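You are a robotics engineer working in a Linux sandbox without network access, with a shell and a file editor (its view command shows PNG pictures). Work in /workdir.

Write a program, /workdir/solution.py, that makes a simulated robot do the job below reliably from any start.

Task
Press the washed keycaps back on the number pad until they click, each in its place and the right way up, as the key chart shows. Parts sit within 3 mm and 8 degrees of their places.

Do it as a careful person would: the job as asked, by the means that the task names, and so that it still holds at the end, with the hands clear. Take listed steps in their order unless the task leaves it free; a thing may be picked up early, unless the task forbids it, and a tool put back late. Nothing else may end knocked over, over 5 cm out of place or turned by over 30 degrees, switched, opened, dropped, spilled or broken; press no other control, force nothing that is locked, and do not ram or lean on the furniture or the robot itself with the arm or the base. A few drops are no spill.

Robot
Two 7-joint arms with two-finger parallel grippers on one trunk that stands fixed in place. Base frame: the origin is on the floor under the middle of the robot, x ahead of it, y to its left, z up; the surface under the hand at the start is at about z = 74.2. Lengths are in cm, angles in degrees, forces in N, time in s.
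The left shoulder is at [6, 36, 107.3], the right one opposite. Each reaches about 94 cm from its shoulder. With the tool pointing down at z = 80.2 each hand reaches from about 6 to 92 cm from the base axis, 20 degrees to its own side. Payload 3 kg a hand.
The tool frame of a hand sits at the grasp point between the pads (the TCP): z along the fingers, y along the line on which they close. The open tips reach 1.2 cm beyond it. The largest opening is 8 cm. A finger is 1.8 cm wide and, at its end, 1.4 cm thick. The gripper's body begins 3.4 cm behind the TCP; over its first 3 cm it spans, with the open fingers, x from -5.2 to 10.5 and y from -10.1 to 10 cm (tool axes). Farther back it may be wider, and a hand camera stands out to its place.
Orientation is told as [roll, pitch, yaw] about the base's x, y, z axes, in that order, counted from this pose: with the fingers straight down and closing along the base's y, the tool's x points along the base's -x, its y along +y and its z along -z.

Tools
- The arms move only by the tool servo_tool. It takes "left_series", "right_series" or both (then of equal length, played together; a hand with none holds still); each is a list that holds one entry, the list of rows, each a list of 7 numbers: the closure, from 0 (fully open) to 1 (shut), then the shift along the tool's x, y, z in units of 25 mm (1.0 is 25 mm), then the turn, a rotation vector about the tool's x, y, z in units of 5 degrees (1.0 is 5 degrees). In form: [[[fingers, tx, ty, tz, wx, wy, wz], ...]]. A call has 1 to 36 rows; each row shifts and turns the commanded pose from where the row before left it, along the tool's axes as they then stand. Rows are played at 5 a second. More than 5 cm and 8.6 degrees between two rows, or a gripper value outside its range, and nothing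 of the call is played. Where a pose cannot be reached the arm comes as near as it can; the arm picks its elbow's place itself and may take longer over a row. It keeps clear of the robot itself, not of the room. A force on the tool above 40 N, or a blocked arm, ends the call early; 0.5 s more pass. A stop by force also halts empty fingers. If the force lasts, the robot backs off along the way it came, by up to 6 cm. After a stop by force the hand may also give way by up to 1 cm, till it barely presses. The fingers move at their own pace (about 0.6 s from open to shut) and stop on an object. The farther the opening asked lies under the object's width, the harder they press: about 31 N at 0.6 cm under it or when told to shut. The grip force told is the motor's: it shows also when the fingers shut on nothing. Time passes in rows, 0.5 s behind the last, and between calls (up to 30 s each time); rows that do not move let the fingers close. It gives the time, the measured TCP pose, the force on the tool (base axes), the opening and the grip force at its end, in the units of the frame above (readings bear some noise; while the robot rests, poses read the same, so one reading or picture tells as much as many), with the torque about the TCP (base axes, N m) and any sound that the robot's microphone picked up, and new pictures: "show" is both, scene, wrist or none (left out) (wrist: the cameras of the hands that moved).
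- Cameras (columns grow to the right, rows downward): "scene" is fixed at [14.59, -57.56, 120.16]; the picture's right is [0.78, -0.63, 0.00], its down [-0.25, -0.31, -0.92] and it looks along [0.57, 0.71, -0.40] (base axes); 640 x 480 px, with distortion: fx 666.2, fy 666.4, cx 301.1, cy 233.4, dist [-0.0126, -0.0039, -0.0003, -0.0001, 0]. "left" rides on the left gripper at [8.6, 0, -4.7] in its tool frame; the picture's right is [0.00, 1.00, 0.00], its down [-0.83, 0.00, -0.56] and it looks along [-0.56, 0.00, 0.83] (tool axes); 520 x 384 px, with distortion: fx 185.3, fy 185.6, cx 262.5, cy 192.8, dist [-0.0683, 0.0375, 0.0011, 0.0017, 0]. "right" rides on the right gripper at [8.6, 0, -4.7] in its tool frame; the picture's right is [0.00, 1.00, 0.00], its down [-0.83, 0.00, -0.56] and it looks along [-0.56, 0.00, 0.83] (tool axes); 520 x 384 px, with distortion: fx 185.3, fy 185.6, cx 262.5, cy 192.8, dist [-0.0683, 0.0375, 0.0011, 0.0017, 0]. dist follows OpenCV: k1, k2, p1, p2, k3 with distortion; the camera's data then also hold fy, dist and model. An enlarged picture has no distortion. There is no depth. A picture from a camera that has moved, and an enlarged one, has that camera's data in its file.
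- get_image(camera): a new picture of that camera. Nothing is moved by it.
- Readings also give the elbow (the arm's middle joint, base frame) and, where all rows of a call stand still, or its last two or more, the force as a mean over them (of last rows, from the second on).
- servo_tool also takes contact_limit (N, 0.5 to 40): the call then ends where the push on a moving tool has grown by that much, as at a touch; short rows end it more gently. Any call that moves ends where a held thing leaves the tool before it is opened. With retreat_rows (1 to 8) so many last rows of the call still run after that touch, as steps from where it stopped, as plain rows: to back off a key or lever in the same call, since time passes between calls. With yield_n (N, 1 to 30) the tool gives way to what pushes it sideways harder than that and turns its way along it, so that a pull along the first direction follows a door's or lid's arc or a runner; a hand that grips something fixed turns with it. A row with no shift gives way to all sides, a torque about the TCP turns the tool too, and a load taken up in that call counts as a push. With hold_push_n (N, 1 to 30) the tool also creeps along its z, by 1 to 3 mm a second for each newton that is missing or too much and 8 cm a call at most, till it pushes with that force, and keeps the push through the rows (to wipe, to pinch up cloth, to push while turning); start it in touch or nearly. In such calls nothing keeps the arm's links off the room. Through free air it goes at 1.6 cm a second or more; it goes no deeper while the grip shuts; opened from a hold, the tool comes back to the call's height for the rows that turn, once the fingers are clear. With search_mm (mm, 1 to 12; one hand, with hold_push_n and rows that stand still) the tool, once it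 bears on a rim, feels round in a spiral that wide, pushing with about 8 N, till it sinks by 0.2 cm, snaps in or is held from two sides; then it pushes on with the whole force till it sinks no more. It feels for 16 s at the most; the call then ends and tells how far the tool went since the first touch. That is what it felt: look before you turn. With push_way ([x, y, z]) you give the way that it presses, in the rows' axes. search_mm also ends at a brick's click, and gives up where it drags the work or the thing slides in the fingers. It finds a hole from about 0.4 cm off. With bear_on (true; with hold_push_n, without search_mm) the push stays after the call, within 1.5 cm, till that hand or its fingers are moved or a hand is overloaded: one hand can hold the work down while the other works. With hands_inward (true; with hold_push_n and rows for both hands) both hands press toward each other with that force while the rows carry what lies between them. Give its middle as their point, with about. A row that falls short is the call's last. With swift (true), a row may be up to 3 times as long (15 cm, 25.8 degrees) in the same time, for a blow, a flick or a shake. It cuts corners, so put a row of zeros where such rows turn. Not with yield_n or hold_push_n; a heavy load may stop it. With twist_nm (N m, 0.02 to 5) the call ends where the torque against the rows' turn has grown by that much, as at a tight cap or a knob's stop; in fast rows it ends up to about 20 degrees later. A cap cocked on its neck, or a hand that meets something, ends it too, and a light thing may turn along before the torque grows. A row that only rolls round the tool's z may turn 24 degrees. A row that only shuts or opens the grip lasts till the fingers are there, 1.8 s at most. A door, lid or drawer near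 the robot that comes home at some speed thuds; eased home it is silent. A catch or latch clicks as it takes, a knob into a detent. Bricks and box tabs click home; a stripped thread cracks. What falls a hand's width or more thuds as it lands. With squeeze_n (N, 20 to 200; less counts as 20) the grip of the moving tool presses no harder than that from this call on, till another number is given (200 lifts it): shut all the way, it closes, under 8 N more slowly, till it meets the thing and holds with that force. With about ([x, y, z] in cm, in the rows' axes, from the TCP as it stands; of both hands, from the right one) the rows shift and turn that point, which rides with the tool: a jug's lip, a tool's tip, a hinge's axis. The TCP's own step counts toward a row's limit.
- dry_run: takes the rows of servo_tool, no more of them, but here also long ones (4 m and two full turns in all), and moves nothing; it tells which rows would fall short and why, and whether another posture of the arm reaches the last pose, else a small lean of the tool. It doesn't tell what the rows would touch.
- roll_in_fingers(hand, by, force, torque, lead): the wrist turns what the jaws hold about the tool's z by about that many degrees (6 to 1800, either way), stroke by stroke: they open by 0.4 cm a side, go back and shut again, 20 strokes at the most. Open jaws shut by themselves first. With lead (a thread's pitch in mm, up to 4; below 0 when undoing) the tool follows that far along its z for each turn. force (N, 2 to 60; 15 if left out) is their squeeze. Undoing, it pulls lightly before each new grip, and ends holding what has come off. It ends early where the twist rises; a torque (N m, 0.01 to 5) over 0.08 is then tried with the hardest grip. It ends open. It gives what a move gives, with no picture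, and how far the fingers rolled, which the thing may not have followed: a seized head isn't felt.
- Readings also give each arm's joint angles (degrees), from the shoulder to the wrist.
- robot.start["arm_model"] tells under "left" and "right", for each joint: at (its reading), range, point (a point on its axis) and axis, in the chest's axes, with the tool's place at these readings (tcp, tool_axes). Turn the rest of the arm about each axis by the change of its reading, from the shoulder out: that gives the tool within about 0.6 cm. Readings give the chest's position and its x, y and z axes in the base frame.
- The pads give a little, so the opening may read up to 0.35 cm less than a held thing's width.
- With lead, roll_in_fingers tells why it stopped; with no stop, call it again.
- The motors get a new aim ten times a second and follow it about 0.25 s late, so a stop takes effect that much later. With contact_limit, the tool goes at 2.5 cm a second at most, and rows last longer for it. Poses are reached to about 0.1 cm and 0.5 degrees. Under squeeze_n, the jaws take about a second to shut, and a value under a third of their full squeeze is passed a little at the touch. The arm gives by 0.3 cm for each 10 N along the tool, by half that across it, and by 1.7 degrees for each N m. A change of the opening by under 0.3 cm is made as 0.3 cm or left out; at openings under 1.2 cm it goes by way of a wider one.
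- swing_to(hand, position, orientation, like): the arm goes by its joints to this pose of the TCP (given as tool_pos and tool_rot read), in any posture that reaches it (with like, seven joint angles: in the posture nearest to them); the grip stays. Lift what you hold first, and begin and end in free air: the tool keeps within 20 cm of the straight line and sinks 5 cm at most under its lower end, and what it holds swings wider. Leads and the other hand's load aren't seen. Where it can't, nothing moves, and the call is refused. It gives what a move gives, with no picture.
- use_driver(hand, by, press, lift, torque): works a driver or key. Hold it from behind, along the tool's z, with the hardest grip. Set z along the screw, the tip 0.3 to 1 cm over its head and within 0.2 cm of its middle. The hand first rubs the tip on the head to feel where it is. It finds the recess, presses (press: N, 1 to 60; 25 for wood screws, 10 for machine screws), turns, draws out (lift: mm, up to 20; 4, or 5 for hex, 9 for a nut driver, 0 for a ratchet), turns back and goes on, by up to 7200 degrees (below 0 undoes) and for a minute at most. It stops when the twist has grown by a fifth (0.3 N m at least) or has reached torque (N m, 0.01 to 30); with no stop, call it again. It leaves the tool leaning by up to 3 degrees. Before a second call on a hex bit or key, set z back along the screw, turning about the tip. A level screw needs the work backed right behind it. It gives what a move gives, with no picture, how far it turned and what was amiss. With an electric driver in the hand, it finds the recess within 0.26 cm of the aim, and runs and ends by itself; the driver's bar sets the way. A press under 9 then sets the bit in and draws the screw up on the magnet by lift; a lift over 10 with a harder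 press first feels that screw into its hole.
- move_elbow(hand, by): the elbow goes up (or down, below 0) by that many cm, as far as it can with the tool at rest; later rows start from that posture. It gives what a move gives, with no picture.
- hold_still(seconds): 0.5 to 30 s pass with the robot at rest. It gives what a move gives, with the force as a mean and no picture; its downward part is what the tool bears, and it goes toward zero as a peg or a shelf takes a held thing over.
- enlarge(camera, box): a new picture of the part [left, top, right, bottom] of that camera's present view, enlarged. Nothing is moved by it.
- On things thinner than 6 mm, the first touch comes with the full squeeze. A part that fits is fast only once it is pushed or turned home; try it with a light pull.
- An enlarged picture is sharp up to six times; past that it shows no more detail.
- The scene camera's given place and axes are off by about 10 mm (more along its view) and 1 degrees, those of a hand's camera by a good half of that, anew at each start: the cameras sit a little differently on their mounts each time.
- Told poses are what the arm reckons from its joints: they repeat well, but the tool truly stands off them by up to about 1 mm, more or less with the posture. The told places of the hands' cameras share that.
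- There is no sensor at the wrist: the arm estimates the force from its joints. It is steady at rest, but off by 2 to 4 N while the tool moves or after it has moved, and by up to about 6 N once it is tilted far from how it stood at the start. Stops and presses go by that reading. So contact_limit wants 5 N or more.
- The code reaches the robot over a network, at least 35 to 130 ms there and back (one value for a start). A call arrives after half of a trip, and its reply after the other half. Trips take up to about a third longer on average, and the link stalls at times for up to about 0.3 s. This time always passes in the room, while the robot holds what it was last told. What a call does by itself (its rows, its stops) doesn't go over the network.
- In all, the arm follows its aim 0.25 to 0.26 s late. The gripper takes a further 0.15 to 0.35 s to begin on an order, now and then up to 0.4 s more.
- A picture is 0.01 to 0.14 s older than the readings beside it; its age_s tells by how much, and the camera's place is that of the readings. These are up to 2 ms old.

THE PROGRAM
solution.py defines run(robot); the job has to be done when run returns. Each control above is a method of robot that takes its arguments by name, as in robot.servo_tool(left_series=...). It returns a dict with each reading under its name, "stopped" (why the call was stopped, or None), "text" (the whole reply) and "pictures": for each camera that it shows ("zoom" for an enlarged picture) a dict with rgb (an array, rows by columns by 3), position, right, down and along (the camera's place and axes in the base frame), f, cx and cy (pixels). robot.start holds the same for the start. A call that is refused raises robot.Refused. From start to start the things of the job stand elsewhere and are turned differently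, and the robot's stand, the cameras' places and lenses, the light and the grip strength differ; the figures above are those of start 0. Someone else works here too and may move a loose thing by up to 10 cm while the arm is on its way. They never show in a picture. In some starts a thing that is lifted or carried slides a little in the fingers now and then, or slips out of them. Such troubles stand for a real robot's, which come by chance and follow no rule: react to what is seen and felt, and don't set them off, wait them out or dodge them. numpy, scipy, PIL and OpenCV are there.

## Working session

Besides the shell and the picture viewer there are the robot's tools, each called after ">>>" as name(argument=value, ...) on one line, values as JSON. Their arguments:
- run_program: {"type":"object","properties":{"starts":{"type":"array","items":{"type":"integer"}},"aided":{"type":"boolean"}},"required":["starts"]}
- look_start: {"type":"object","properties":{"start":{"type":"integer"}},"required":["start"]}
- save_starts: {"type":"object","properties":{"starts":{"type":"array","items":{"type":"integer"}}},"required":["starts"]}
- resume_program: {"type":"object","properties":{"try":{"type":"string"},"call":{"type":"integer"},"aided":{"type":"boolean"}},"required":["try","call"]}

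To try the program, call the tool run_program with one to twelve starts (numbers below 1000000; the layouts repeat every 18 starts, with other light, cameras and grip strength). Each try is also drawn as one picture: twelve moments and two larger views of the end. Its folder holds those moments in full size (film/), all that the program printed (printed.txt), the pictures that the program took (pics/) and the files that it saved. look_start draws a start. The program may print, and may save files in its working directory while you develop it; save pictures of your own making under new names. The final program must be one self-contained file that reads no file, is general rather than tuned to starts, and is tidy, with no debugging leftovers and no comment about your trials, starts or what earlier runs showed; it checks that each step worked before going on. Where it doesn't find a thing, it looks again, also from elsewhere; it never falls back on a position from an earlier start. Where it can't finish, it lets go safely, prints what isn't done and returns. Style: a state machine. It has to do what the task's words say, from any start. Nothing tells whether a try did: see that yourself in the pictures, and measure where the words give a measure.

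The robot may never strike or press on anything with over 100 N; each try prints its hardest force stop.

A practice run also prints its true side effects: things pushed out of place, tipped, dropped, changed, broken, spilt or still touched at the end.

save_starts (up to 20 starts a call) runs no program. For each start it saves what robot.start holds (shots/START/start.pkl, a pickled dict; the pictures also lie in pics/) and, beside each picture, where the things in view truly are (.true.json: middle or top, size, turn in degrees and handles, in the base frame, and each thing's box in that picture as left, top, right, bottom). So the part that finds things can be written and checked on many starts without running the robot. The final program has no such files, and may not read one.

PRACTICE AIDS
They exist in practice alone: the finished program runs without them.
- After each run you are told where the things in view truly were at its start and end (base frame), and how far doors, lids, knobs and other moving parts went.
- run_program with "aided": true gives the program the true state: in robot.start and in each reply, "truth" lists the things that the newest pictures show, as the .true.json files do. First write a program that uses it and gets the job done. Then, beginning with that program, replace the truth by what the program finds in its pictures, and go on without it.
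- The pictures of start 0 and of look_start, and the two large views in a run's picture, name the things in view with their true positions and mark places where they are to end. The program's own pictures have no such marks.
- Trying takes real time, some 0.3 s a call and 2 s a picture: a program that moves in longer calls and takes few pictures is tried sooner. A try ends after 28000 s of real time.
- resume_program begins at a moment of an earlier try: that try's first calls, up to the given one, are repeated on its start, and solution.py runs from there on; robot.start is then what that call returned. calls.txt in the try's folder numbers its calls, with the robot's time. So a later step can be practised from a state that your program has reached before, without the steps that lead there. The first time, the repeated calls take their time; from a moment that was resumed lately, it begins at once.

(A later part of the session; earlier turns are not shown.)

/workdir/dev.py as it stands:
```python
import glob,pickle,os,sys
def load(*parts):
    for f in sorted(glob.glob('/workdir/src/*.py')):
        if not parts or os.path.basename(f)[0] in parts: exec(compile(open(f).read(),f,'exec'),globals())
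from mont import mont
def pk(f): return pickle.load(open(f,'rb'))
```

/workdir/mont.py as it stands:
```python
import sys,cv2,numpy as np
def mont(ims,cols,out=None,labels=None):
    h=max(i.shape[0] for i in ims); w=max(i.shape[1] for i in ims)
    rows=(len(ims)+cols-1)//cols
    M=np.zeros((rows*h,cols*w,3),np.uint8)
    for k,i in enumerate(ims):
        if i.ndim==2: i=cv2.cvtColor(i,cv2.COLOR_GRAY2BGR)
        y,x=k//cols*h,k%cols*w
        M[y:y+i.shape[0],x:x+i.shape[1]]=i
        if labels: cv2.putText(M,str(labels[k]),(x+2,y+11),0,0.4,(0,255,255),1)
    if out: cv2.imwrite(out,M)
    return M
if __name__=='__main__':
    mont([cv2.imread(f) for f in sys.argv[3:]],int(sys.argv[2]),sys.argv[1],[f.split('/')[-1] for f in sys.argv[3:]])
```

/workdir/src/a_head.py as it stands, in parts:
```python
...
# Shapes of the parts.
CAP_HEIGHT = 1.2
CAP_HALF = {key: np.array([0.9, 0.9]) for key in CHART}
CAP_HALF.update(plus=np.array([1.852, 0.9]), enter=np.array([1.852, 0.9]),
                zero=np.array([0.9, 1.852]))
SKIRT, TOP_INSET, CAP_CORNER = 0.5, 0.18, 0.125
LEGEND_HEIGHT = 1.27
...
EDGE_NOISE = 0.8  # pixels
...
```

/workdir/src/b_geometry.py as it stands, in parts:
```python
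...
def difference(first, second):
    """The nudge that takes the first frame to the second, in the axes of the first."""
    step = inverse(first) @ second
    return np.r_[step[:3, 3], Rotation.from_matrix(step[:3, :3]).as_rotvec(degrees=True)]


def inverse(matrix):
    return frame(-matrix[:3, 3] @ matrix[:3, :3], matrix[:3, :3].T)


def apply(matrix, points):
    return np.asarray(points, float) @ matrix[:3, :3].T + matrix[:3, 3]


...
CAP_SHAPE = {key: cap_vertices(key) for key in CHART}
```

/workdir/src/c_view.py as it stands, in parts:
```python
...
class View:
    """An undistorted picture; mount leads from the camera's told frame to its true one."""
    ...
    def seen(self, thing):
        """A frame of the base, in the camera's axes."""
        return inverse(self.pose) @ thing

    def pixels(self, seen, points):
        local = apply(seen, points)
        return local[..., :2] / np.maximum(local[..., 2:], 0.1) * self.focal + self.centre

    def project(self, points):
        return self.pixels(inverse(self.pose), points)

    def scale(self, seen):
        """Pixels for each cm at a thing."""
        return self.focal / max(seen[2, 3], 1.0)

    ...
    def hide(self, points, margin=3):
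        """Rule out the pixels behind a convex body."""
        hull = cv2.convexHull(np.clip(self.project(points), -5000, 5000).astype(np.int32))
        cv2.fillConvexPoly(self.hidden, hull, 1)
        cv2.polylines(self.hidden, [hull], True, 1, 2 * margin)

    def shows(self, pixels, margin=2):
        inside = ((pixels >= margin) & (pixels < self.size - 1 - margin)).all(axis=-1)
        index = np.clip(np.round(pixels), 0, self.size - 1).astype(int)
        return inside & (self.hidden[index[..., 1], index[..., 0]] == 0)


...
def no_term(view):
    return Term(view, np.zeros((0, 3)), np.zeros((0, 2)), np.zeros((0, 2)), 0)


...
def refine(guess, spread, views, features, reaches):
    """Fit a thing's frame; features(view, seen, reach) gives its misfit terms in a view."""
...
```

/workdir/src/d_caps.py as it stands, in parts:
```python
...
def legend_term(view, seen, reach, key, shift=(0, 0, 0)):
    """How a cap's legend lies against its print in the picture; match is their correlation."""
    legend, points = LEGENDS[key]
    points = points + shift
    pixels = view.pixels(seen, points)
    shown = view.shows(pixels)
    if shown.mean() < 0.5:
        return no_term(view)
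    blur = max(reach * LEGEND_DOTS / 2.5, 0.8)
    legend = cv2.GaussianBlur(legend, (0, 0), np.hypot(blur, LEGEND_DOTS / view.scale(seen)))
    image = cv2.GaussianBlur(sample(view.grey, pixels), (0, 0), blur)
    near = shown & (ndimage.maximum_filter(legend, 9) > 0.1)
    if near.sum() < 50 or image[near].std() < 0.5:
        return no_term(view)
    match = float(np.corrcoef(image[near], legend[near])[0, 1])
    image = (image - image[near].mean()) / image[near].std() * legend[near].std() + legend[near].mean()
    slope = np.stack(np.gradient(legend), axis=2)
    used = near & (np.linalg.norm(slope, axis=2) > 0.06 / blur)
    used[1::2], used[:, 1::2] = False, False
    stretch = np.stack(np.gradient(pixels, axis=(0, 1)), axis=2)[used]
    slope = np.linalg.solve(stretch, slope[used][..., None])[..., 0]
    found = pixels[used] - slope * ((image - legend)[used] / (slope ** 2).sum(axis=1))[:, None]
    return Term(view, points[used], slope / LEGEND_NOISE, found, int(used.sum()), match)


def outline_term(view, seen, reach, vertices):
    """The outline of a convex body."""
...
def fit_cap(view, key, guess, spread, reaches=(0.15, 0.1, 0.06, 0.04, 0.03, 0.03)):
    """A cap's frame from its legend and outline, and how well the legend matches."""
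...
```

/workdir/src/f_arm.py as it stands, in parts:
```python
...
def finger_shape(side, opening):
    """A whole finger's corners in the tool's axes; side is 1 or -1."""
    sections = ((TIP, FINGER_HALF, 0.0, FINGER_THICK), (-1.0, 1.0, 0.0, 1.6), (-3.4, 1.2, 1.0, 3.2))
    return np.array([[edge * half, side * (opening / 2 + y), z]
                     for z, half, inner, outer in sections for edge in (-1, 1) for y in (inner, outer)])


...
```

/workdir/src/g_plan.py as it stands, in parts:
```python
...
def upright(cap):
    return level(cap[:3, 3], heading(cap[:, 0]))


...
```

```bash
cd /workdir && cat runs/013_start12/log.txt | cut -c1-190
```

```text
  0 > find_pad None
  6   pad 16 [ 68.67   3.03  76.66] -0.14429599095746337 chart [87.62 -1.87 74.2 ] -12.0 0.7914985534121463
  6 > calibrate None
 24   mount right 9 1.0 (array([ 0.04, -0.86, -0.46, -0.2 , -0.05, -0.24]), array([ 67.88,   3.05,  76.28]), np.float64(0.032083838274978654))
 45   mount left 9 1.0 (array([-0.14,  0.01, -1.05,  0.23, -0.5 ,  0.19]), array([ 67.89,   2.97,  76.24]), np.float64(-0.15869304544299614))
 47   chart [86.09 -1.93 74.2 ] -12.0 0.79841411373348
 47 > survey None
 50   read five [ 47.86  24.46  74.22] ('err', array([ 0.05, -0.07, -0.02]), np.float64(0.1), 0, 0)
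 51   read minus [ 50.28   7.37  74.22] ('err', array([-0.02, -0.02,  0.1 ]), np.float64(-0.4), 0, 0)
 52   read plus [ 54.05  18.09  74.22] ('err', array([-0.  ,  0.01,  0.15]), np.float64(-0.4), 0, 0)
 53   read seven [56.62 -0.51 74.22] ('err', array([-0.07, -0.12,  0.05]), np.float64(0.3), 0, 0)
 54   read two [ 59.26  23.11  74.22] ('err', array([ 0.03, -0.09, -0.04]), np.float64(0.1), 0, 0)
 55   read four [ 62.69  37.1   74.22] ('err', array([ 0.02, -0.08, -0.03]), np.float64(0.3), 0, 0)
 56   read star [ 62.85  12.29  74.22] ('err', array([-0.09, -0.08,  0.12]), np.float64(-0.6), 0, 0)
 57   read eight [ 64.55  23.04  74.22] ('err', array([ 0.06, -0.1 , -0.03]), np.float64(-0.5), 0, 0)
 58   read slash [ 66.33  16.76  74.22] ('err', array([-0.05, -0.07,  0.12]), np.float64(0.0), 0, 0)
 64   read six [ 70.48 -27.38  74.22] ('err', array([-0.01,  0.02, -0.13]), np.float64(-0.0), 0, 0)
 65   read enter [ 72.49 -18.53  74.22] ('err', array([-0.01,  0.07, -0.03]), np.float64(-0.4), 0, 0)
 66   read one [74.06 -8.92 74.22] ('err', array([ 0.03,  0.04, -0.05]), np.float64(-0.2), 0, 0)
 69   read three [ 48.92 -12.02  74.22] ('err', array([ 0.03,  0.02,  0.05]), np.float64(0.1), 1, 0)
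 70   read nine [ 58.55 -26.48  74.22] ('err', array([ 0.  ,  0.05,  0.02]), np.float64(0.1), 0, 0)
 71   read point [59.94 -9.   74.22] ('err', array([ 0.01,  0.1 , -0.  ]), np.float64(0.5), 0, 0)
 72   read zero [ 62.66 -17.    74.22] ('err', array([ 0.09,  0.06,  0.02]), np.float64(0.2), 0, 0)
 72   missing [] spots []
 72 > choose None
 72 == zero right [ 0.    0.    1.48  0.    0.    0.  ] False
 72 > approach zero
 74   read zero [ 62.99 -16.94  74.22] ('err', array([ 0.04,  0.08,  0.03]), np.float64(0.2), 0, 0)
 74 > grasp zero
 76   down None [ 0.03  0.02  0.03  0.3   0.1  -0.04]
 78   grip 3.64 3.64 None
 79   held 0.96 [-0.04  0.01  0.06  0.12 -0.71  0.04]
 79   hold [ 0.1  -0.03  1.45  0.18  0.81 -0.08]
 79 > carry zero
 81   held 0.94 [ 0.   -0.    0.   -0.02 -0.5  -0.03]
 81   pad 121 [-0.01  0.02  0.01 -0.05 -0.03  0.09]
 81 > align zero
 83   held 0.96 [-0.   -0.01  0.   -0.15 -0.21 -0.1 ]
 83   pad 105 [ 0.   -0.01 -0.01  0.   -0.01 -0.07]
 83   MISS 0.3 [-0.03 -0.02  0.04 -0.24 -0.   -0.04]
 83 > release zero
 85 > inspect zero
 86   pad 194 [ 0.02  0.01  0.01  0.02 -0.    0.02]
 86   LIE [ 0.01  0.01  0.05  0.05 -0.02 -0.52]
 86 > press zero
 89   PRESS 16 None ['heard: click'] [-0.04  0.    2.03 -0.18  0.14  0.04]
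 91   PRESS 23 None ['heard: snap, click'] [-0.03 -0.04  1.95  0.32 -0.06  0.24]
 91 > choose zero
 91 == point right [  0.     0.     1.48   0.     0.    90.  ] False
 91 > approach point
 92   go right [ 60.21  -8.8   80.48   0.     0.   172.52] [-0.01  0.    2.52 -0.3   0.1   0.18] None
 92 > choose point
 92 == point right [  0.     0.     1.48   0.     0.    90.  ] False
 92 > approach point
 94   read point [60.21 -8.8  74.2 ] ('err', array([-0.05,  0.03,  0.04]), np.float64(0.5), 1, 0)
 94 > grasp point
 96   down None [ 0.02  0.02  0.05  0.1  -0.1  -0.27]
 98   grip 1.76 1.76 None
 99   held sought 0.47 True
 99   held 0.47 [ 0.01  0.01  0.09  1.99 -0.18  0.44]
 99   hold [  0.03   0.01   1.46   0.27   1.9   89.59]
 99 > carry point
101   held 0.97 [ 0.    0.02 -0.02 -0.18 -0.06 -0.03]
101   pad 215 [-0.02  0.02 -0.01 -0.02 -0.11 -0.04]
101 > align point
103   held 0.99 [ 0.   -0.04  0.   -1.35 -0.13 -0.22]
103   pad 407 [-0.02 -0.03  0.04  0.02  0.03 -0.03]
103   MISS 0.3 [ 0.    0.07  0.01 -0.7  -0.28 -0.02]
105   held 0.99 [ 0.    0.01 -0.01 -0.46 -0.1  -0.05]
105   pad 404 [ 0.01 -0.04 -0.01  0.01  0.03 -0.01]
105   MISS 0.3 [ 0.01 -0.02  0.01 -0.48  0.13 -0.06]
105 > release point
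107 > inspect point
108   pad 501 [-0.01  0.05 -0.01 -0.05 -0.05  0.01]
108   LIE [-0.01 -0.02  0.09  1.04  0.11 -0.97]
108 > press point
111   PRESS 23 None ['heard: click'] [-0.03 -0.04  2.04 -0.16 -0.07 -0.29]
113   PRESS 30 None ['heard: snap, click'] [ 0.09  0.04  1.87 -1.86 -0.07 -0.29]
113 > choose point
113 == star left [ 0.    0.    1.48  0.    0.    0.  ] False
113 > approach star
116   read star [ 63.11  12.12  74.32] ('err', array([-0.02, -0.06,  0.02]), np.float64(-0.6), 0, 0)
116 > grasp star
118   down None [ 0.05  0.03  0.1   0.1  -0.2  -0.02]
120   grip 1.76 1.76 None
121   held 0.99 [-0.05  0.04  0.08 -1.25 -0.06 -0.32]
121   hold [ 0.1  -0.04  1.49  1.35 -0.15  0.3 ]
121 > carry star
123   held 0.98 [ 0.01 -0.   -0.01  0.02 -0.16  0.08]
123   pad 590 [ 0.04  0.02 -0.01 -0.1   0.08 -0.08]
123 > align star
125   held 0.98 [-0.01 -0.    0.01  0.   -0.07  0.  ]
125   pad 569 [-0.03  0.02 -0.01 -0.    0.    0.02]
125   MISS 0.3 [-0.   -0.02  0.05 -0.33  0.13 -0.23]
125 > release star
127 > inspect star
128   pad 595 [ 0.01 -0.03 -0.02 -0.04  0.03  0.03]
128   LIE [-0.06 -0.    0.14 -0.07  0.07 -0.8 ]
128 > press star
131   PRESS 30 None ['heard: snap, click'] [ 0.09 -0.07  1.93 -1.86 -0.11 -1.01]
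131 > choose star
131 == three left [ 0.    0.    1.48  0.    0.    0.  ] False
131 > approach three
132   go left [ 48.93 -11.78  80.33   0.     0.   -10.88] [-0.21  0.39  3.07 -1.7  -0.2  -1.02] None
132 > choose three
132 == three left [ 0.    0.    1.48  0.    0.    0.  ] False
132 > approach three
134   read three [ 48.93 -11.78  74.05] ('err', array([-0.04, -0.06,  0.03]), np.float64(-0.1), 0, 0)
134 > grasp three
136   down None [ 0.02  0.04 -0.05 -0.2   0.    0.21]
138   grip 1.76 1.76 None
139   held sought 0.75 True
139   held 0.75 [-0.02  0.08  0.07 -0.92  0.04  0.54]
139   hold [ 0.06 -0.04  1.38  1.22 -0.24 -0.34]
139 > carry three
141   held 0.98 [-0.01  0.    0.   -0.06 -0.07 -0.07]
141   pad 594 [-0.    0.   -0.    0.05 -0.07  0.09]
141 > align three
143   held 0.99 [-0.02  0.    0.01  0.08  0.03 -0.08]
143   pad 478 [-0.   -0.02  0.02 -0.   -0.01  0.03]
143   MISS 0.35 [ 0.05 -0.02 -0.03 -0.02 -0.12 -0.18]
145   held 0.99 [-0.02 -0.    0.01 -0.06  0.07 -0.01]
145   pad 481 [-0.03  0.03  0.01 -0.   -0.01  0.02]
145   MISS 0.35 [-0.02  0.02  0.01 -0.05 -0.08 -0.21]
145 > release three
147 > inspect three
148   pad 647 [ 0.04 -0.03  0.    0.03  0.01 -0.1 ]
148   LIE [-0.02  0.01  0.08  0.41 -0.1   2.63]
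148 > press three
151   PRESS 30 None ['heard: snap, click'] [ 0.16 -0.08  1.87 -2.04 -0.04 -0.75]
151 > choose three
151 == six right [ 0.    0.    1.48  0.    0.    0.  ] False
151 > approach six
153   go right [ 70.49 -27.58  80.35   0.     0.    11.96] [-0.17  0.04  2.84  0.   -1.8  -0.16] None
153 > choose six
153 == six right [ 0.    0.    1.48  0.    0.    0.  ] False
153 > approach six
155   read six [ 70.49 -27.58  74.07] ('err', array([-0.01,  0.04,  0.07]), np.float64(-0.0), 0, 0)
155 > grasp six
157   down None [ 0.02 -0.04  0.01 -0.2   0.    0.3 ]
159   grip 1.76 1.76 None
160   held sought 0.43 True
160   held 0.43 [-0.02 -0.02  0.1   1.38  0.15  0.64]
160   hold [ 0.03  0.    1.4  -1.58 -0.15 -0.34]
160 > carry six
162   held 0.96 [ 0.01 -0.01 -0.01 -0.12 -0.06 -0.06]
162   pad 972 [ 0.04  0.01 -0.02  0.1   0.23  0.05]
162 > align six
164   held 0.98 [ 0.14 -0.   -0.07  0.01 -0.45 -0.17]
164   pad 746 [-0.01 -0.    0.02 -0.03 -0.05  0.03]
164   MISS 0.32 [ 0.16  0.03 -0.02 -0.09 -0.68 -0.44]
166   held 0.98 [-0.1  -0.    0.05 -0.01  0.24  0.01]
166   pad 1090 [ 0.04 -0.01 -0.02  0.01 -0.01 -0.02]
166   MISS 0.97 [-0.07  0.01  0.05 -0.09  0.27  0.09]
168   held 0.98 [ 0.04  0.   -0.02  0.12 -0.09  0.06]
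168   pad 749 [-0.02  0.01  0.03 -0.01 -0.    0.  ]
168   MISS 0.3 [ 0.12 -0.02 -0.   -0.02  0.22  0.12]
170   held 0.98 [ 0.08 -0.   -0.04  0.   -0.2  -0.05]
170   pad 738 [-0.   -0.02  0.   -0.01 -0.01 -0.  ]
170   MISS 0.3 [ 0.06  0.03 -0.06 -0.    0.02  0.08]
172   held 0.98 [-0.1  -0.    0.05 -0.04  0.24 -0.02]
172   pad 1093 [-0.    0.02 -0.    0.01  0.01 -0.  ]
172   MISS 0.97 [-0.1  -0.04  0.08 -0.06  0.26  0.06]
174   held 0.98 [-0.01  0.    0.    0.13  0.02  0.  ]
174   pad 743 [ 0.01  0.02 -0.   -0.01 -0.01  0.  ]
174   MISS 0.3 [-0.    0.02 -0.    0.03  0.28  0.06]
174 > release six
176 > inspect six
177   pad 1478 [ 0.01 -0.04 -0.01 -0.    0.02 -0.05]
177   LIE [ 0.04  0.01  0.03  0.09 -0.5   0.16]
177 > press six
180   PRESS 30 None ['heard: snap, click'] [ 0.07  0.04  1.92  1.72 -0.25  0.8 ]
180 > choose six
180 == four left [ 0.    0.    1.48  0.    0.    0.  ] False
180 > approach four
182   go left [ 62.92  37.31  80.45   0.     0.    27.29] [ 0.54 -0.02  1.46 -2.    1.1  -0.89] None
182 > choose four
182 == four left [ 0.    0.    1.48  0.    0.    0.  ] False
182 > approach four
184   read four [ 62.92  37.31  74.17] ('err', array([-0.04, -0.01,  0.01]), np.float64(0.3), 0, 0)
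184 > grasp four
186   down None [-0.03  0.06  0.04  0.1  -0.3  -0.1 ]
188   grip 1.76 1.76 None
189   held sought 0.32 True
189   held 0.32 [-0.05  0.09  0.11 -0.41  0.34 -0.49]
189   hold [ 0.04 -0.03  1.4   0.51 -0.64  0.38]
189 > carry four
191   held 0.98 [ 0.01 -0.   -0.01 -0.04 -0.18  0.04]
191   pad 1290 [-0.02  0.02  0.03 -0.03 -0.07 -0.05]
191 > align four
193   held 0.99 [ 0.    0.   -0.    0.01  0.09 -0.06]
193   pad 1584 [-0.    0.   -0.04 -0.03 -0.02 -0.03]
193   MISS 0.3 [ 0.07  0.01  0.06  0.09  0.14  0.03]
195   held 0.99 [-0.    0.    0.    0.08  0.01  0.03]
195   pad 1590 [-0.   -0.    0.02 -0.04  0.05  0.01]
195   MISS 0.3 [ 0.05 -0.    0.01  0.18  0.19  0.03]
195 > release four
197 > inspect four
198   pad 1770 [-0.01 -0.01 -0.01 -0.06  0.06  0.01]
198   LIE [-0.02 -0.    0.08 -0.07  0.08 -3.99]
198 > press four
201   PRESS 30 None ['heard: snap, click'] [ 0.16  0.07  1.85 -1.98 -0.26 -0.6 ]
201 > choose four
201 == enter right [  0.     0.     1.48   0.     0.    90.  ] False
201 > approach enter
203   go right [ 72.59 -18.53  80.45   0.     0.   201.59] [ 0.26  0.05  2.18 -1.7   0.8   0.81] None
203 > choose enter
203 == enter right [  0.     0.     1.48   0.     0.    90.  ] False
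203 > approach enter
205   read enter [ 72.59 -18.53  74.17] ('err', array([-0.04,  0.02,  0.03]), np.float64(-0.4), 0, 0)
205 > grasp enter
207   down None [ 0.01  0.01  0.03  0.1   0.2  -0.07]
209   grip 3.64 3.64 None
210   held sought 0.85 False
210   hold [ 0.02 -0.01  1.51  0.1   0.2  89.93]
210 > set_down enter
215   read enter [67.86 -7.03 74.22] ('err', array([-0.01, -0.  ,  0.07]), np.float64(-0.1), 0, 0)
215 > choose enter
215 == enter right [  0.     0.     1.48   0.     0.    90.  ] False
215 > approach enter
217   read enter [67.79 -7.1  74.27] ('err', array([ 0.  ,  0.04,  0.06]), np.float64(-0.1), 0, 0)
217 > grasp enter
219   down None [ 0.04 -0.03  0.06  0.   -0.1   0.  ]
221   grip 3.64 3.64 None
222   held 0.96 [ 0.01 -0.03  0.07  0.76  0.04 -0.02]
222   hold [ 0.02  0.02  1.48 -0.04  0.66 90.02]
222 > carry enter
224   held sought 0.88 False
224 > set_down enter
229   read enter [67.86 -7.03 74.22] ('err', array([-0.01,  0.05,  0.06]), np.float64(-0.1), 0, 0)
229 > choose enter
229 == enter right [  0.     0.     1.48   0.     0.    90.  ] False
229 > approach enter
231   read enter [67.89 -7.04 74.26] ('err', array([-0.02,  0.06,  0.05]), np.float64(-0.1), 0, 0)
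231 > grasp enter
233   down None [-0.05 -0.   -0.   -0.    0.1  -0.14]
235   grip 3.64 3.64 None
236   held sought 0.86 False
236   hold [-0.05  0.01  1.48  0.    0.1  89.86]
236 > set_down enter
241   read enter [67.86 -7.03 74.22] ('err', array([-0.01, -0.02,  0.05]), np.float64(-0.1), 0, 0)
241 > choose enter
241 == enter right [  0.     0.     1.48   0.     0.    90.  ] False
241 > approach enter
243   read enter [67.79 -7.01 74.25] ('err', array([-0.02, -0.05,  0.08]), np.float64(-0.1), 0, 0)
243 > grasp enter
245   down None [ 0.04  0.03  0.02 -0.    0.1  -0.12]
247   grip 3.64 3.64 None
248   held sought 0.88 False
248   hold [  0.04   0.03   1.5    0.     0.1   89.88]
248 > set_down enter
253   read enter [67.86 -7.03 74.22] ('err', array([-0.03, -0.  ,  0.05]), np.float64(-0.1), 0, 0)
253 > choose enter
253 == enter right [  0.     0.     1.48   0.     0.    90.  ] False
253 > approach enter
255   read enter [67.87 -7.   74.25] ('err', array([-0.03,  0.  ,  0.05]), np.float64(-0.1), 0, 0)
255 > grasp enter
257   down None [ 0.04 -0.01  0.02 -0.    0.1  -0.13]
259   grip 3.64 3.64 None
260   held 0.97 [ 0.01 -0.02  0.05  0.56  0.09 -0.3 ]
260   hold [ 0.03  0.03  1.45 -0.09  0.66 90.17]
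260 > carry enter
262   held 0.92 [-0.   -0.01  0.02  0.88 -0.04  0.04]
262   pad 627 [-0.05 -0.    0.03  0.09 -0.15  0.16]
262 > align enter
264   held sought 0.86 False
265 > set_down enter
270   read enter [67.86 -7.03 74.22] ('err', array([-0.02,  0.02,  0.06]), np.float64(-0.1), 0, 0)
270 > choose enter
270 == enter right [  0.     0.     1.48   0.     0.    90.  ] False
270 > approach enter
272   read enter [67.88 -6.97 74.26] ('err', array([-0.02,  0.01,  0.07]), np.float64(-0.1), 0, 0)
272 > grasp enter
274   down None [ 0.    0.04 -0.04 -0.2   0.1   0.01]
276   grip 3.64 3.64 None
277   held 0.97 [-0.04  0.03  0.01  0.61 -0.4  -0.25]
277   hold [  0.01   0.01   1.46   0.44   0.16  90.06]
277 > carry enter
279   held sought 0.88 False
279 > set_down enter
284   read enter [67.86 -7.03 74.22] ('err', array([ 0.02,  0.03,  0.06]), np.float64(-0.3), 1, 0)
284 > choose enter
284 == enter right [  0.     0.     1.48   0.     0.    90.  ] False
284 > approach enter
286   read enter [67.82 -6.97 74.26] ('err', array([ 0.02,  0.01,  0.06]), np.float64(-0.3), 0, 0)
286 > grasp enter
288   down None [-0.02 -0.03  0.02 -0.2   0.1  -0.01]
290   grip 3.64 3.64 None
291   held 0.98 [-0.03 -0.01  0.03  0.41 -0.04 -0.15]
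291   hold [ 0.01 -0.02  1.48 -0.17  0.34 90.08]
291 > carry enter
293   held sought 0.88 False
293 > set_down enter
298   read enter [67.86 -7.03 74.22] ('err', array([-0.02, -0.02,  0.07]), np.float64(0.2), 0, 0)
298 > choose enter
298 == minus right [  0.     0.     1.48   0.     0.    90.  ] False
298 > approach minus
300   read minus [ 50.38   7.18  74.1 ] ('err', array([ 0.06,  0.  ,  0.09]), np.float64(-0.2), 0, 0)
300 > grasp minus
302   down None [-0.03 -0.03 -0.   -0.2   0.1   0.01]
304   grip 1.76 1.76 None
305   held 0.99 [ 0.01  0.    0.03  0.34 -2.26  0.01]
305   hold [  0.06   0.04   1.44   2.06   0.44  90.01]
305 > carry minus
307   held 0.99 [-0.    0.   -0.   -0.03  0.01  0.01]
307   pad 532 [ 0.01  0.02 -0.04 -0.04  0.05 -0.18]
307 > align minus
309   held 0.99 [ 0.   -0.04  0.01 -0.61 -0.1  -0.19]
309   pad 22 [-0.01 -0.02  0.01  0.    0.    0.01]
309   MISS 0.3 [ 0.04 -0.01  0.05 -0.38 -0.15 -0.1 ]
309 > release minus
311 > inspect minus
312   pad 644 [-0.01 -0.01 -0.   -0.05  0.01  0.06]
312   LIE [ 0.02 -0.06  0.11  0.11 -0.02  0.34]
312 > press minus
315   PRESS 30 None ['heard: click'] [ 0.13  0.11  1.96 -1.85  0.08 -0.64]
315 > finish minus
```

```bash
cd /workdir && ls runs/013_start12/pics | sed -n 7,14p; cat > lk.py <<'EOF'
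import dev,glob,sys,time; dev.load('a','b','c','d','f','g'); from dev import *
np.set_printoptions(suppress=True,linewidth=200,precision=2,sign=' ')
def looks(run):
    run=glob.glob(f'/workdir/runs/{run}*')[0]; out={}
    with open(run+'/looks.pkl','rb') as f:
        while True:
            try: n,d=pickle.load(f)
            except EOFError: break
            d['n']=n; d['run']=run; out[n]=d
    files=sorted(glob.glob(run+'/pics/*_zoom.png'),key=lambda f:int(f.split('/')[-1].split('_')[0]))
    assert abs(len(files)-len(out))<=1,(len(files),len(out))
    for d,f in zip(out.values(),files): d['file']=f
    return out
def view(d):
    p=dict(d); p['rgb']=cv2.imread(d['file'])[...,::-1]
    v=View(p,d['tool']@d['camera'],d['mount'])
    for s in(-1,1): v.hide(apply(d['tool'],finger_shape(s,d['opening'])))
    return v
def pic(v,gain=1.3):
    im=np.clip((v.tone-40)*gain,0,255).astype(np.uint8)[...,::-1].copy()
    cv2.drawContours(im,cv2.findContours(v.hidden,cv2.RETR_LIST,cv2.CHAIN_APPROX_NONE)[0],-1,(0,255,255),1); return im
def dots(im,px,c=(0,255,0)):
    for q in px: cv2.circle(im,tuple(np.round(np.clip(q,-999,999)*8).astype(int)),7,c,-1,cv2.LINE_AA,3)
def outline(im,v,key,cap,c=(0,255,0)):
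    cv2.polylines(im,[cv2.convexHull((v.project(apply(cap,CAP_SHAPE[key]))*8).astype(np.int32))],True,c,1,cv2.LINE_AA,3)
if __name__=='__main__':
    L=looks(sys.argv[1]); ims=[]; ns=[int(a) for a in sys.argv[2:]]
    for n in ns:
        d=L[n]; v=view(d); im=pic(v)
        if d['held'] is not None: outline(im,v,d['key'],d['tool']@d['held'])
        ims.append(im)
    mont(ims,3,'v/a.png',[f"{n} {L[n]['names'][-2] if len(L[n]['names'])>1 else ''} {L[n]['key']}" for n in ns])
EOF
python3 lk.py 013 160 162 164 166 210 222 224 264 309
```

```text
006_zoom.json
006_zoom.png
007_zoom.json
007_zoom.png
010_zoom.json
010_zoom.png
012_zoom.json
012_zoom.png
```

View /workdir/v/a.png

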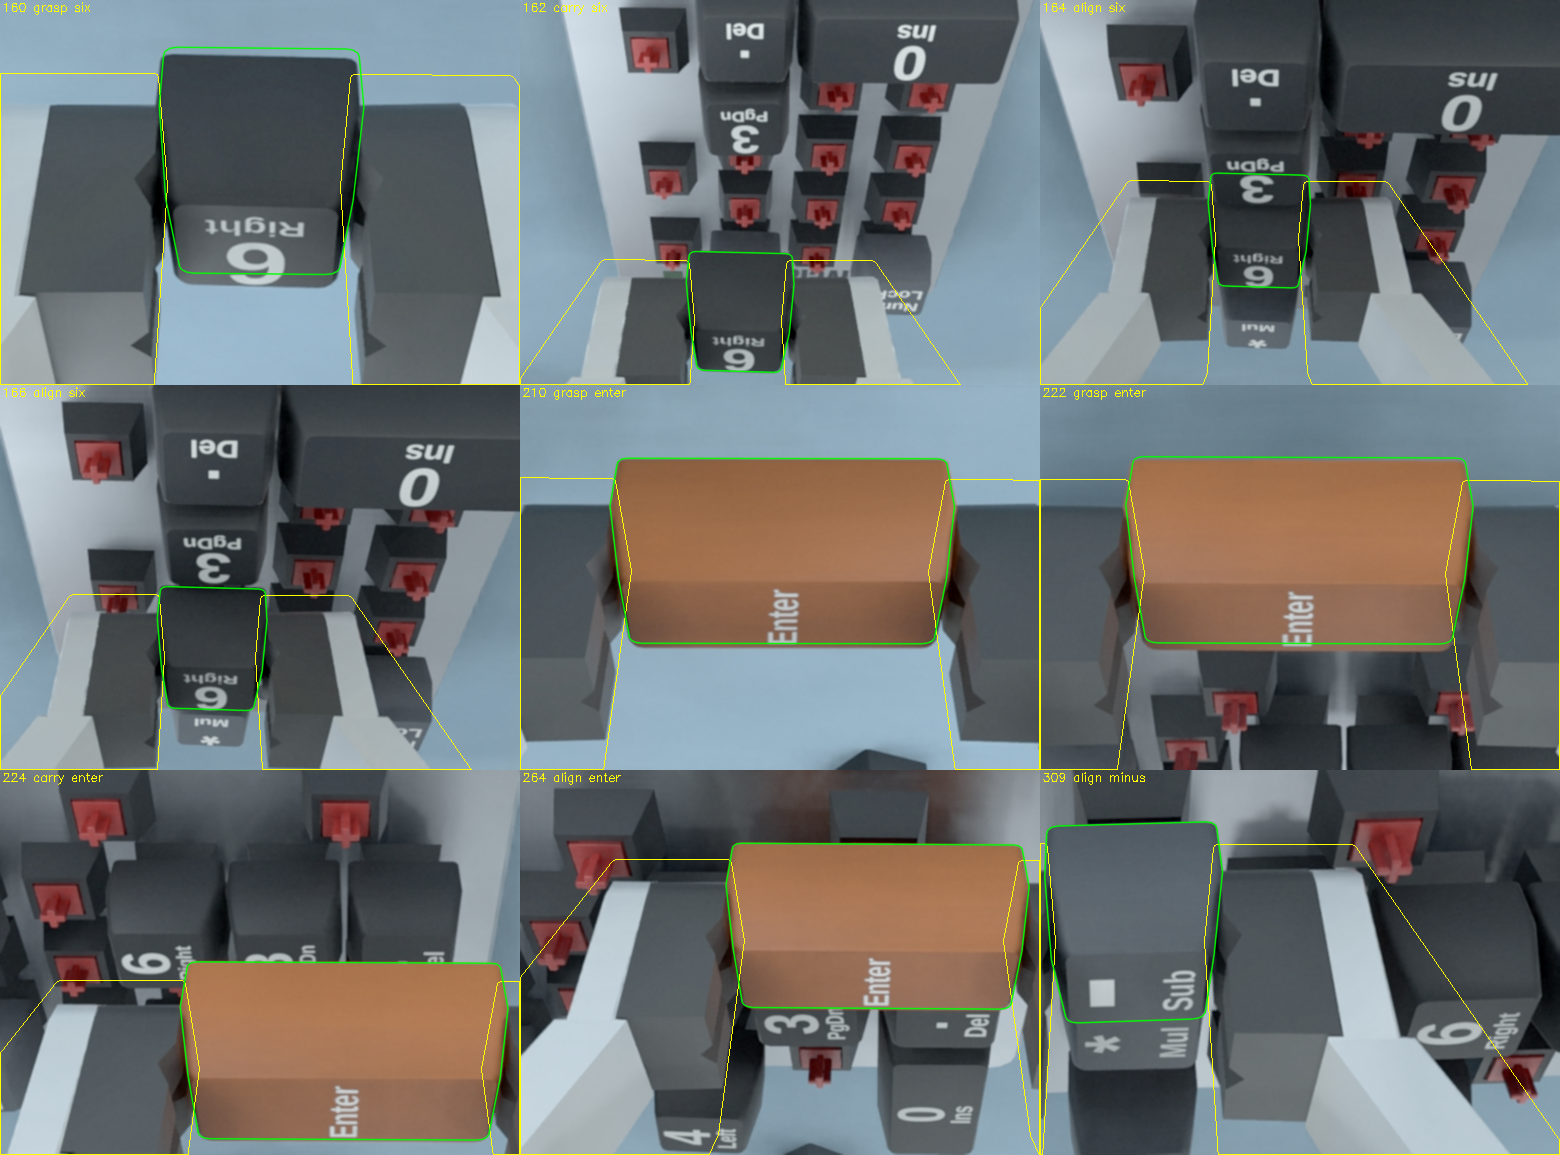

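```bash
cd /workdir && python3 - <<'EOF'
s=open('src/d_caps.py').read()
s=s.replace('''    shown = view.shows(pixels)
    if shown.mean() < 0.5:
        return no_term(view)
''','''    eye = inverse(seen)[:3, 3] - shift
    behind = points - shift + (points - shift - eye) * (LEGEND_HEIGHT - CAP_HEIGHT) / max(eye[2] - LEGEND_HEIGHT, 0.1)
    shown = view.shows(pixels) & (np.abs(behind[..., :2]) < CAP_HALF[key] - TOP_INSET - 0.06).all(axis=2)
    if shown.mean() < 0.5:
        return no_term(view)
''')
open('src/d_caps.py','w').write(s)
EOF
cat > t1.py <<'EOF'
from lk import *
L=looks('013'); ref=None
for n,d in L.items():
    if d['held'] is None: continue
    v=view(d); key=d['key']; E=d['tool']@d['held']
    if d['names'][-2]=='grasp':
        c,m=fit_cap(v,key,E,[.1,.1,.1,2,2,2],(0.2,0.15,0.1,0.06,0.04,0.03,.03)); ref=inverse(d['tool'])@c; print(n,key,'full',round(m,2),difference(E,c))
    elif d['names'][-2] in('carry','align'):
        E=d['tool']@ref
        c=refine(E,[.03,.03,.03,.5,.5,.5],[v],lambda v,s,r:[legend_term(v,s,r,key)],(.1,.05,.03))
        print('   ',n,round(legend_term(v,v.seen(E),.03,key).match,2),round(legend_term(v,v.seen(c),.03,key).match,2),difference(E,c))
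EOF
python3 t1.py
```

```text
79 zero full 0.97 [-0.04  0.01  0.07  0.02 -1.29 -0.05]
    81 0.96 0.99 [ 0.02  0.   -0.04 -0.01  1.32 -0.02]
    83 0.96 0.99 [ 0.02 -0.   -0.03 -0.01  1.33 -0.01]
99 point full 0.95 [ 0.01  0.01  0.09  1.99 -0.2   0.44]
    101 0.92 0.98 [ 0.    0.01 -0.02 -1.06 -0.16 -0.07]
    103 0.93 0.99 [ 0.    0.01 -0.02 -1.14 -0.19 -0.15]
    105 0.93 0.99 [ 0.    0.01 -0.02 -1.11 -0.17 -0.13]
121 star full 0.99 [-0.05  0.04  0.08 -1.25 -0.06 -0.32]
    123 0.98 0.99 [ 0.   -0.01 -0.01 -0.16  0.1   0.06]
    125 0.98 0.99 [ 0.   -0.   -0.01  0.12  0.08 -0.04]
139 three full 0.97 [-0.02  0.08  0.07 -0.93  0.17  0.53]
    141 0.98 0.99 [ 0.   -0.   -0.01 -0.24 -0.   -0.17]
    143 0.98 0.99 [ 0.   -0.01 -0.01 -0.24 -0.02 -0.17]
    145 0.98 0.99 [ 0.   -0.01 -0.01 -0.27 -0.02 -0.17]
160 six full 0.98 [-0.02 -0.02  0.1   1.35  0.3   0.63]
    162 0.95 0.98 [ 0.02 -0.01 -0.02 -0.04  0.05 -0.19]
    164 0.96 0.98 [ 0.02 -0.01 -0.02 -0.11  0.11 -0.21]
    166 0.96 0.98 [ 0.02 -0.01 -0.02 -0.14  0.14 -0.18]
    168 0.96 0.98 [ 0.02 -0.01 -0.02 -0.09  0.12 -0.18]
    170 0.95 0.98 [ 0.01 -0.01 -0.02 -0.11  0.17 -0.15]
    172 0.95 0.98 [ 0.01 -0.01 -0.02 -0.12  0.2  -0.21]
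    174 0.96 0.98 [ 0.01 -0.01 -0.01 -0.23  0.17 -0.14]
189 four full 0.99 [-0.05  0.09  0.11 -0.42  0.22 -0.49]
    191 0.98 0.99 [ 0.01 -0.   -0.02 -0.04  0.16  0.06]
    193 0.99 0.99 [ 0.02 -0.   -0.02 -0.02  0.15  0.01]
    195 0.99 0.99 [ 0.02 -0.   -0.02  0.01  0.17  0.08]
210 enter full 0.93 [-0.01 -0.03  0.05  1.55  0.04  0.15]
222 enter full 0.89 [ 0.01 -0.02  0.08  2.07  0.25  0.25]
    224 0.89 0.99 [-0.    0.01 -0.03 -1.85 -0.04 -0.19]
236 enter full 0.89 [-0.08 -0.01  0.03  1.97  0.2   0.12]
248 enter full 0.89 [ 0.01  0.02  0.03  1.96  0.16  0.13]
260 enter full 0.88 [ 0.01 -0.01  0.07  2.11  0.37  0.06]
    262 0.88 0.99 [-0.    0.01 -0.03 -1.87 -0.1  -0.21]
    264 0.88 0.99 [ 0.    0.01 -0.03 -1.84 -0.05 -0.21]
277 enter full 0.88 [-0.05  0.05  0.03  2.11 -0.15  0.09]
    279 0.9 0.99 [-0.    0.01 -0.03 -1.83 -0.05 -0.15]
291 enter full 0.88 [-0.04  0.    0.04  2.    0.26  0.24]
    293 0.87 0.99 [-0.    0.01 -0.03 -1.88 -0.08 -0.19]
305 minus full 0.98 [ 0.01  0.01  0.03  0.66 -2.16  0.12]
    307 0.97 0.99 [ 0.    0.03 -0.03 -0.77 -0.17 -0.15]
    309 0.98 0.99 [ 0.    0.03 -0.02 -0.72 -0.19 -0.17]
```

```bash
cd /workdir && cat > t2.py <<'EOF'
from lk import *
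L=looks('013'); ims=[]
for n,d in L.items():
    if d['names'][-2]=='grasp': key=d['key']; E=d['tool']@d['held']
    elif d['names'][-2]=='approach' and d['names'][0]=='read_at': key=d['key']; E=upright(d['loose'][key])
    else: continue
    if key=='enter' and n>225: continue
    v=view(d); E=upright(E)
    c,m=fit_cap(v,key,E,[.1,.1,.1,0,0,2],(0.2,0.15,0.1,0.06,0.04,0.03,.03))
    cl=refine(c,[.1,.1,.1,0,0,2],[v],lambda v,s,r:[legend_term(v,s,r,key)],(.05,.03,.03))
    s=v.seen(c); t=outline_term(v,s,.06,CAP_SHAPE[key]); r=-t(s)*EDGE_NOISE/v.scale(s); z=t.points[:,2]
    # sign: outward positive
    px=v.pixels(s,t.points); out=np.sign(((px-px.mean(0))*t.weights).sum(1)); r=r*out
    print(n,key,d['names'][-2],round(m,2),'legend-only',difference(c,cl)[:3].round(3),' '.join(f'{nm} {np.median(r[k]):+.3f}({k.sum()})' for nm,k in(('rim',z<.01),('skirt',(z>.01)&(z<.49)),('taper',(z>.51)&(z<1.19)),('top',z>1.19)) if k.any()))
    if d['names'][-2]=='grasp' and len(ims)<6:
        im=pic(v); outline(im,v,key,c); dots(im,t.pixels,(0,0,255)); ims.append(im)
mont(ims,3,'v/a.png')
EOF
python3 t2.py
```

```text
74 zero approach 1.0 legend-only [-0.01 -0.    0.01] rim +0.001(78) skirt +0.002(14) taper +0.003(16) top +0.004(70)
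79 zero grasp 0.99 legend-only [ 0.05  0.   -0.03] rim +0.001(79) skirt -0.005(8) top +0.028(77)
94 point approach 0.99 legend-only [ 0.   -0.02  0.02] rim -0.002(38) skirt -0.002(14) taper +0.004(16) top +0.008(31)
99 point grasp 0.98 legend-only [-0.   -0.01  0.01] rim -0.001(39) skirt -0.002(6) taper +0.006(16) top +0.034(31)
116 star approach 1.0 legend-only [-0.01  0.    0.01] rim +0.000(38) skirt -0.001(12) taper +0.005(15) top -0.004(30)
121 star grasp 0.99 legend-only [ 0.05  0.   -0.04] rim -0.000(39) skirt +0.016(9) taper +0.010(13) top +0.009(31)
134 three approach 1.0 legend-only [-0.02 -0.    0.03] rim -0.001(38) skirt -0.002(12) taper +0.003(14) top +0.000(29)
139 three grasp 0.97 legend-only [ 0.08  0.   -0.05] rim -0.000(39) skirt -0.010(3) taper +0.009(13) top +0.016(31)
155 six approach 1.0 legend-only [ 0. -0. -0.] rim +0.004(38) skirt -0.003(14) taper +0.003(17) top +0.000(31)
160 six grasp 0.97 legend-only [ 0.14 -0.   -0.07] rim +0.002(39) skirt -0.005(4) taper -0.016(15) top +0.012(31)
184 four approach 1.0 legend-only [-0.02 -0.    0.02] rim +0.003(38) skirt -0.003(12) taper +0.003(15) top -0.003(30)
189 four grasp 0.98 legend-only [ 0.13  0.   -0.08] rim +0.002(39) skirt -0.005(4) taper -0.003(14) top +0.006(31)
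205 enter approach 0.99 legend-only [-0.   -0.03  0.03] rim +0.001(78) skirt +0.000(14) taper +0.003(16) top +0.007(64)
210 enter grasp 0.94 legend-only [ 0.    0.03 -0.02] rim +0.001(79) skirt -0.010(6) top +0.019(77)
217 enter approach 0.99 legend-only [-0.   -0.03  0.02] rim +0.001(78) skirt -0.003(14) taper -0.001(16) top +0.007(64)
222 enter grasp 0.99 legend-only [-0.    0.01 -0.01] rim -0.000(79) skirt -0.004(7) top +0.037(78)
300 minus approach 0.99 legend-only [-0.  0. -0.] rim +0.003(38) skirt -0.004(14) taper +0.002(16) top +0.001(31)
305 minus grasp 0.95 legend-only [ 0.01  0.12 -0.06] rim +0.000(39) skirt -0.002(7) taper +0.057(8) top +0.023(31)
```

View /workdir/v/a.png

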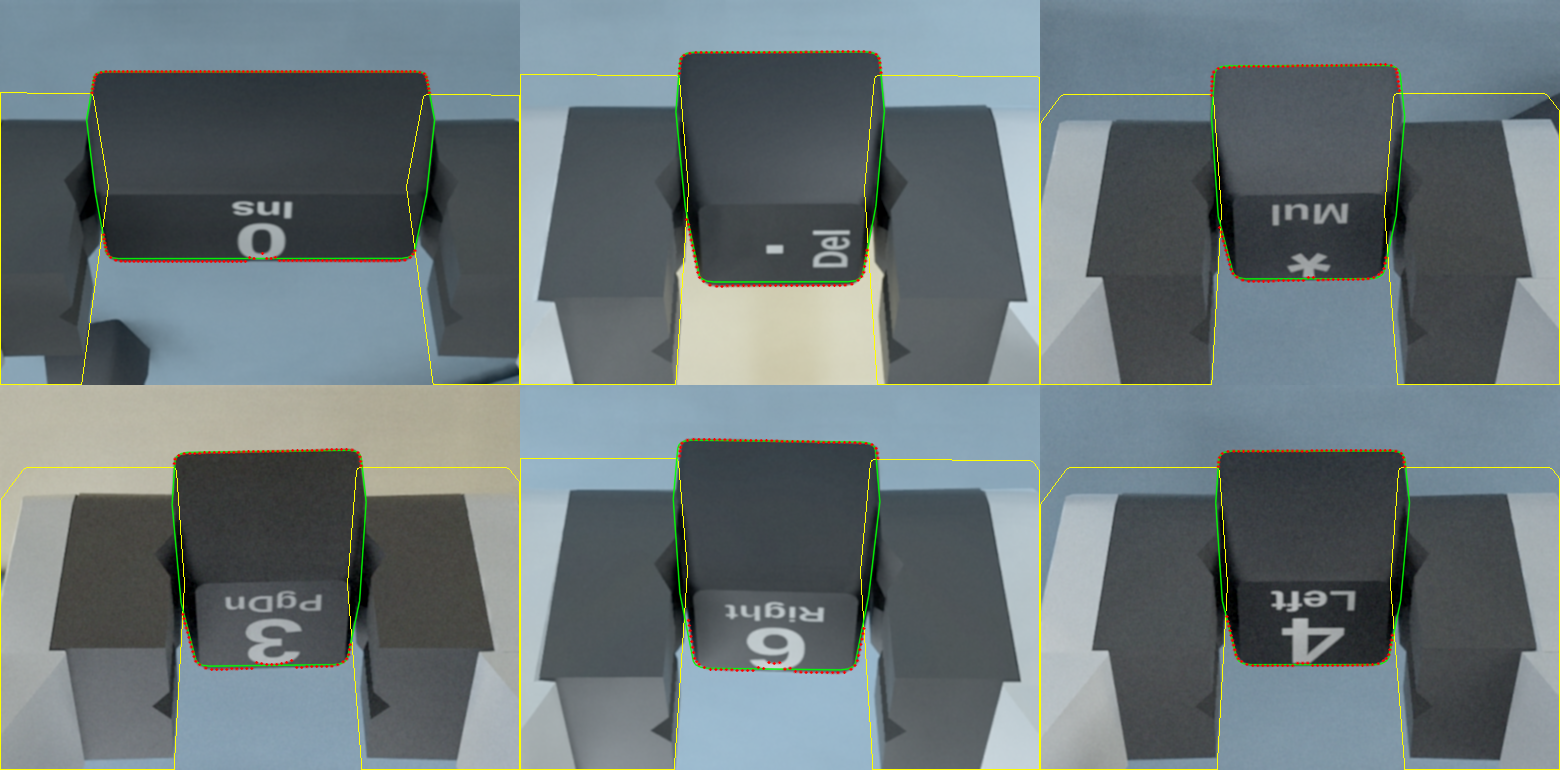

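```bash
cd /workdir && python3 - <<'EOF'
s=open('src/d_caps.py').read()
a=s.index("    eye = inverse(seen)"); b=s.index("    if shown.mean() < 0.5")
s=s[:a]+'''    sight = points - inverse(seen)[:3, 3]
    blurred_with = points - shift + 0.04 * sight / np.maximum(-sight[..., 2:], 0.1)
    shown = view.shows(pixels) & (np.abs(blurred_with[..., :2]) < CAP_HALF[key] - TOP_INSET - 0.02).all(axis=2)
'''+s[b:]
open('src/d_caps.py','w').write(s)
s=open('src/a_head.py').read()
s=s.replace("CAP_HEIGHT = 1.2\n","CAP_HEIGHT = 1.26\n").replace("0.5, 0.18, 0.125","0.5, 0.23, 0.125")
open('src/a_head.py','w').write(s)
EOF
python3 t2.py; python3 t1.py | grep -A1 full | grep -v '^--'
```

```text
74 zero approach 1.0 legend-only [-0.02 -0.    0.03] rim +0.001(78) skirt +0.004(14) taper +0.022(14) top -0.002(69)
79 zero grasp 0.99 legend-only [ 0.04  0.   -0.02] rim +0.001(79) skirt -0.001(8) top -0.005(82)
94 point approach 0.99 legend-only [ 0.   -0.03  0.04] rim +0.004(38) skirt -0.000(14) taper +0.028(16) top +0.000(29)
99 point grasp 0.98 legend-only [ 0.   -0.02  0.01] rim -0.001(39) skirt -0.001(6) taper +0.028(18) top -0.004(31)
116 star approach 1.0 legend-only [-0.01  0.    0.01] rim +0.000(38) skirt -0.001(12) taper +0.024(14) top -0.006(29)
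121 star grasp 0.98 legend-only [ 0.03 -0.   -0.02] rim +0.002(38) skirt +0.017(9) taper +0.036(14) top -0.011(31)
134 three approach 1.0 legend-only [-0.02 -0.    0.03] rim -0.000(38) skirt -0.002(12) taper +0.022(14) top -0.002(28)
139 three grasp 0.96 legend-only [ 0.07  0.   -0.04] rim +0.001(39) skirt -0.005(3) taper +0.032(14) top -0.006(31)
155 six approach 1.0 legend-only [-0. -0.  0.] rim +0.004(38) skirt -0.003(14) taper +0.024(16) top -0.009(27)
160 six grasp 0.97 legend-only [ 0.12  0.   -0.06] rim +0.002(39) skirt -0.004(4) taper +0.025(18) top -0.023(31)
184 four approach 1.0 legend-only [-0.02 -0.    0.02] rim +0.003(38) skirt -0.003(12) taper +0.022(14) top -0.007(29)
189 four grasp 0.98 legend-only [ 0.12  0.   -0.07] rim +0.002(39) skirt -0.004(4) taper +0.021(15) top -0.021(31)
205 enter approach 0.99 legend-only [-0.   -0.04  0.04] rim +0.001(78) skirt +0.003(14) taper +0.022(16) top -0.001(65)
210 enter grasp 0.98 legend-only [-0.   -0.02  0.01] rim +0.001(79) skirt +0.000(6) top -0.009(82)
217 enter approach 0.99 legend-only [ 0.   -0.03  0.03] rim +0.000(78) skirt -0.001(14) taper +0.017(15) top -0.000(66)
222 enter grasp 0.99 legend-only [-0.    0.01 -0.  ] rim -0.000(79) skirt -0.002(7) top -0.001(83)
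300 minus approach 0.99 legend-only [-0.   -0.    0.01] rim +0.003(38) skirt -0.004(14) taper +0.024(16) top -0.008(29)
305 minus grasp 0.95 legend-only [-0.    0.07 -0.04] rim +0.001(39) skirt +0.001(6) taper +0.000(4) top -0.010(30)
79 zero full 0.99 [-0.04  0.    0.04 -0.07  0.43 -0.18]
    81 0.99 0.99 [ 0.02  0.   -0.01  0.07 -0.32  0.09]
99 point full 0.98 [ 0.02 -0.03  0.08 -0.18 -0.72 -0.5 ]
    101 0.96 0.99 [ 0.    0.   -0.    0.56 -0.01  0.21]
121 star full 0.99 [-0.04  0.03  0.07 -1.38  0.47 -0.48]
    123 0.98 0.99 [ 0.   -0.01  0.   -0.11 -0.38  0.16]
139 three full 0.97 [-0.02  0.08  0.07 -1.25  0.34  0.18]
    141 0.98 0.99 [ 0.    0.   -0.   -0.03 -0.24  0.1 ]
160 six full 0.98 [-0.03 -0.02  0.1   1.15  0.63  0.4 ]
    162 0.96 0.98 [ 0.02 -0.   -0.01  0.1  -0.33 -0.03]
189 four full 0.99 [-0.04  0.09  0.1  -0.47  1.   -0.44]
    191 0.98 0.99 [ 0.01 -0.   -0.   -0.01 -0.58  0.03]
210 enter full 0.97 [-0.01 -0.05  0.03 -0.57 -0.07 -0.01]
222 enter full 0.99 [ 0.01 -0.04  0.06 -0.07  0.14  0.09]
    224 0.98 0.99 [-0.    0.    0.    0.11 -0.04 -0.06]
236 enter full 0.99 [-0.08 -0.03  0.01 -0.12  0.1  -0.03]
248 enter full 0.99 [ 0.01 -0.    0.01 -0.17  0.01 -0.1 ]
260 enter full 0.99 [ 0.01 -0.03  0.05 -0.05  0.19 -0.2 ]
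    262 0.99 0.99 [-0.    0.01 -0.    0.09 -0.06 -0.01]
277 enter full 0.98 [-0.05  0.02  0.01 -0.05 -0.26 -0.1 ]
    279 0.97 0.99 [ 0.    0.01  0.    0.15 -0.04 -0.  ]
291 enter full 0.99 [-0.04 -0.02  0.02 -0.16  0.1   0.02]
    293 0.98 0.99 [-0.    0.   -0.    0.09 -0.05 -0.01]
305 minus full 0.99 [ 0.01 -0.02  0.02 -0.92 -2.47 -0.35]
    307 0.99 0.99 [-0.    0.03 -0.01  0.56  0.03  0.09]
```

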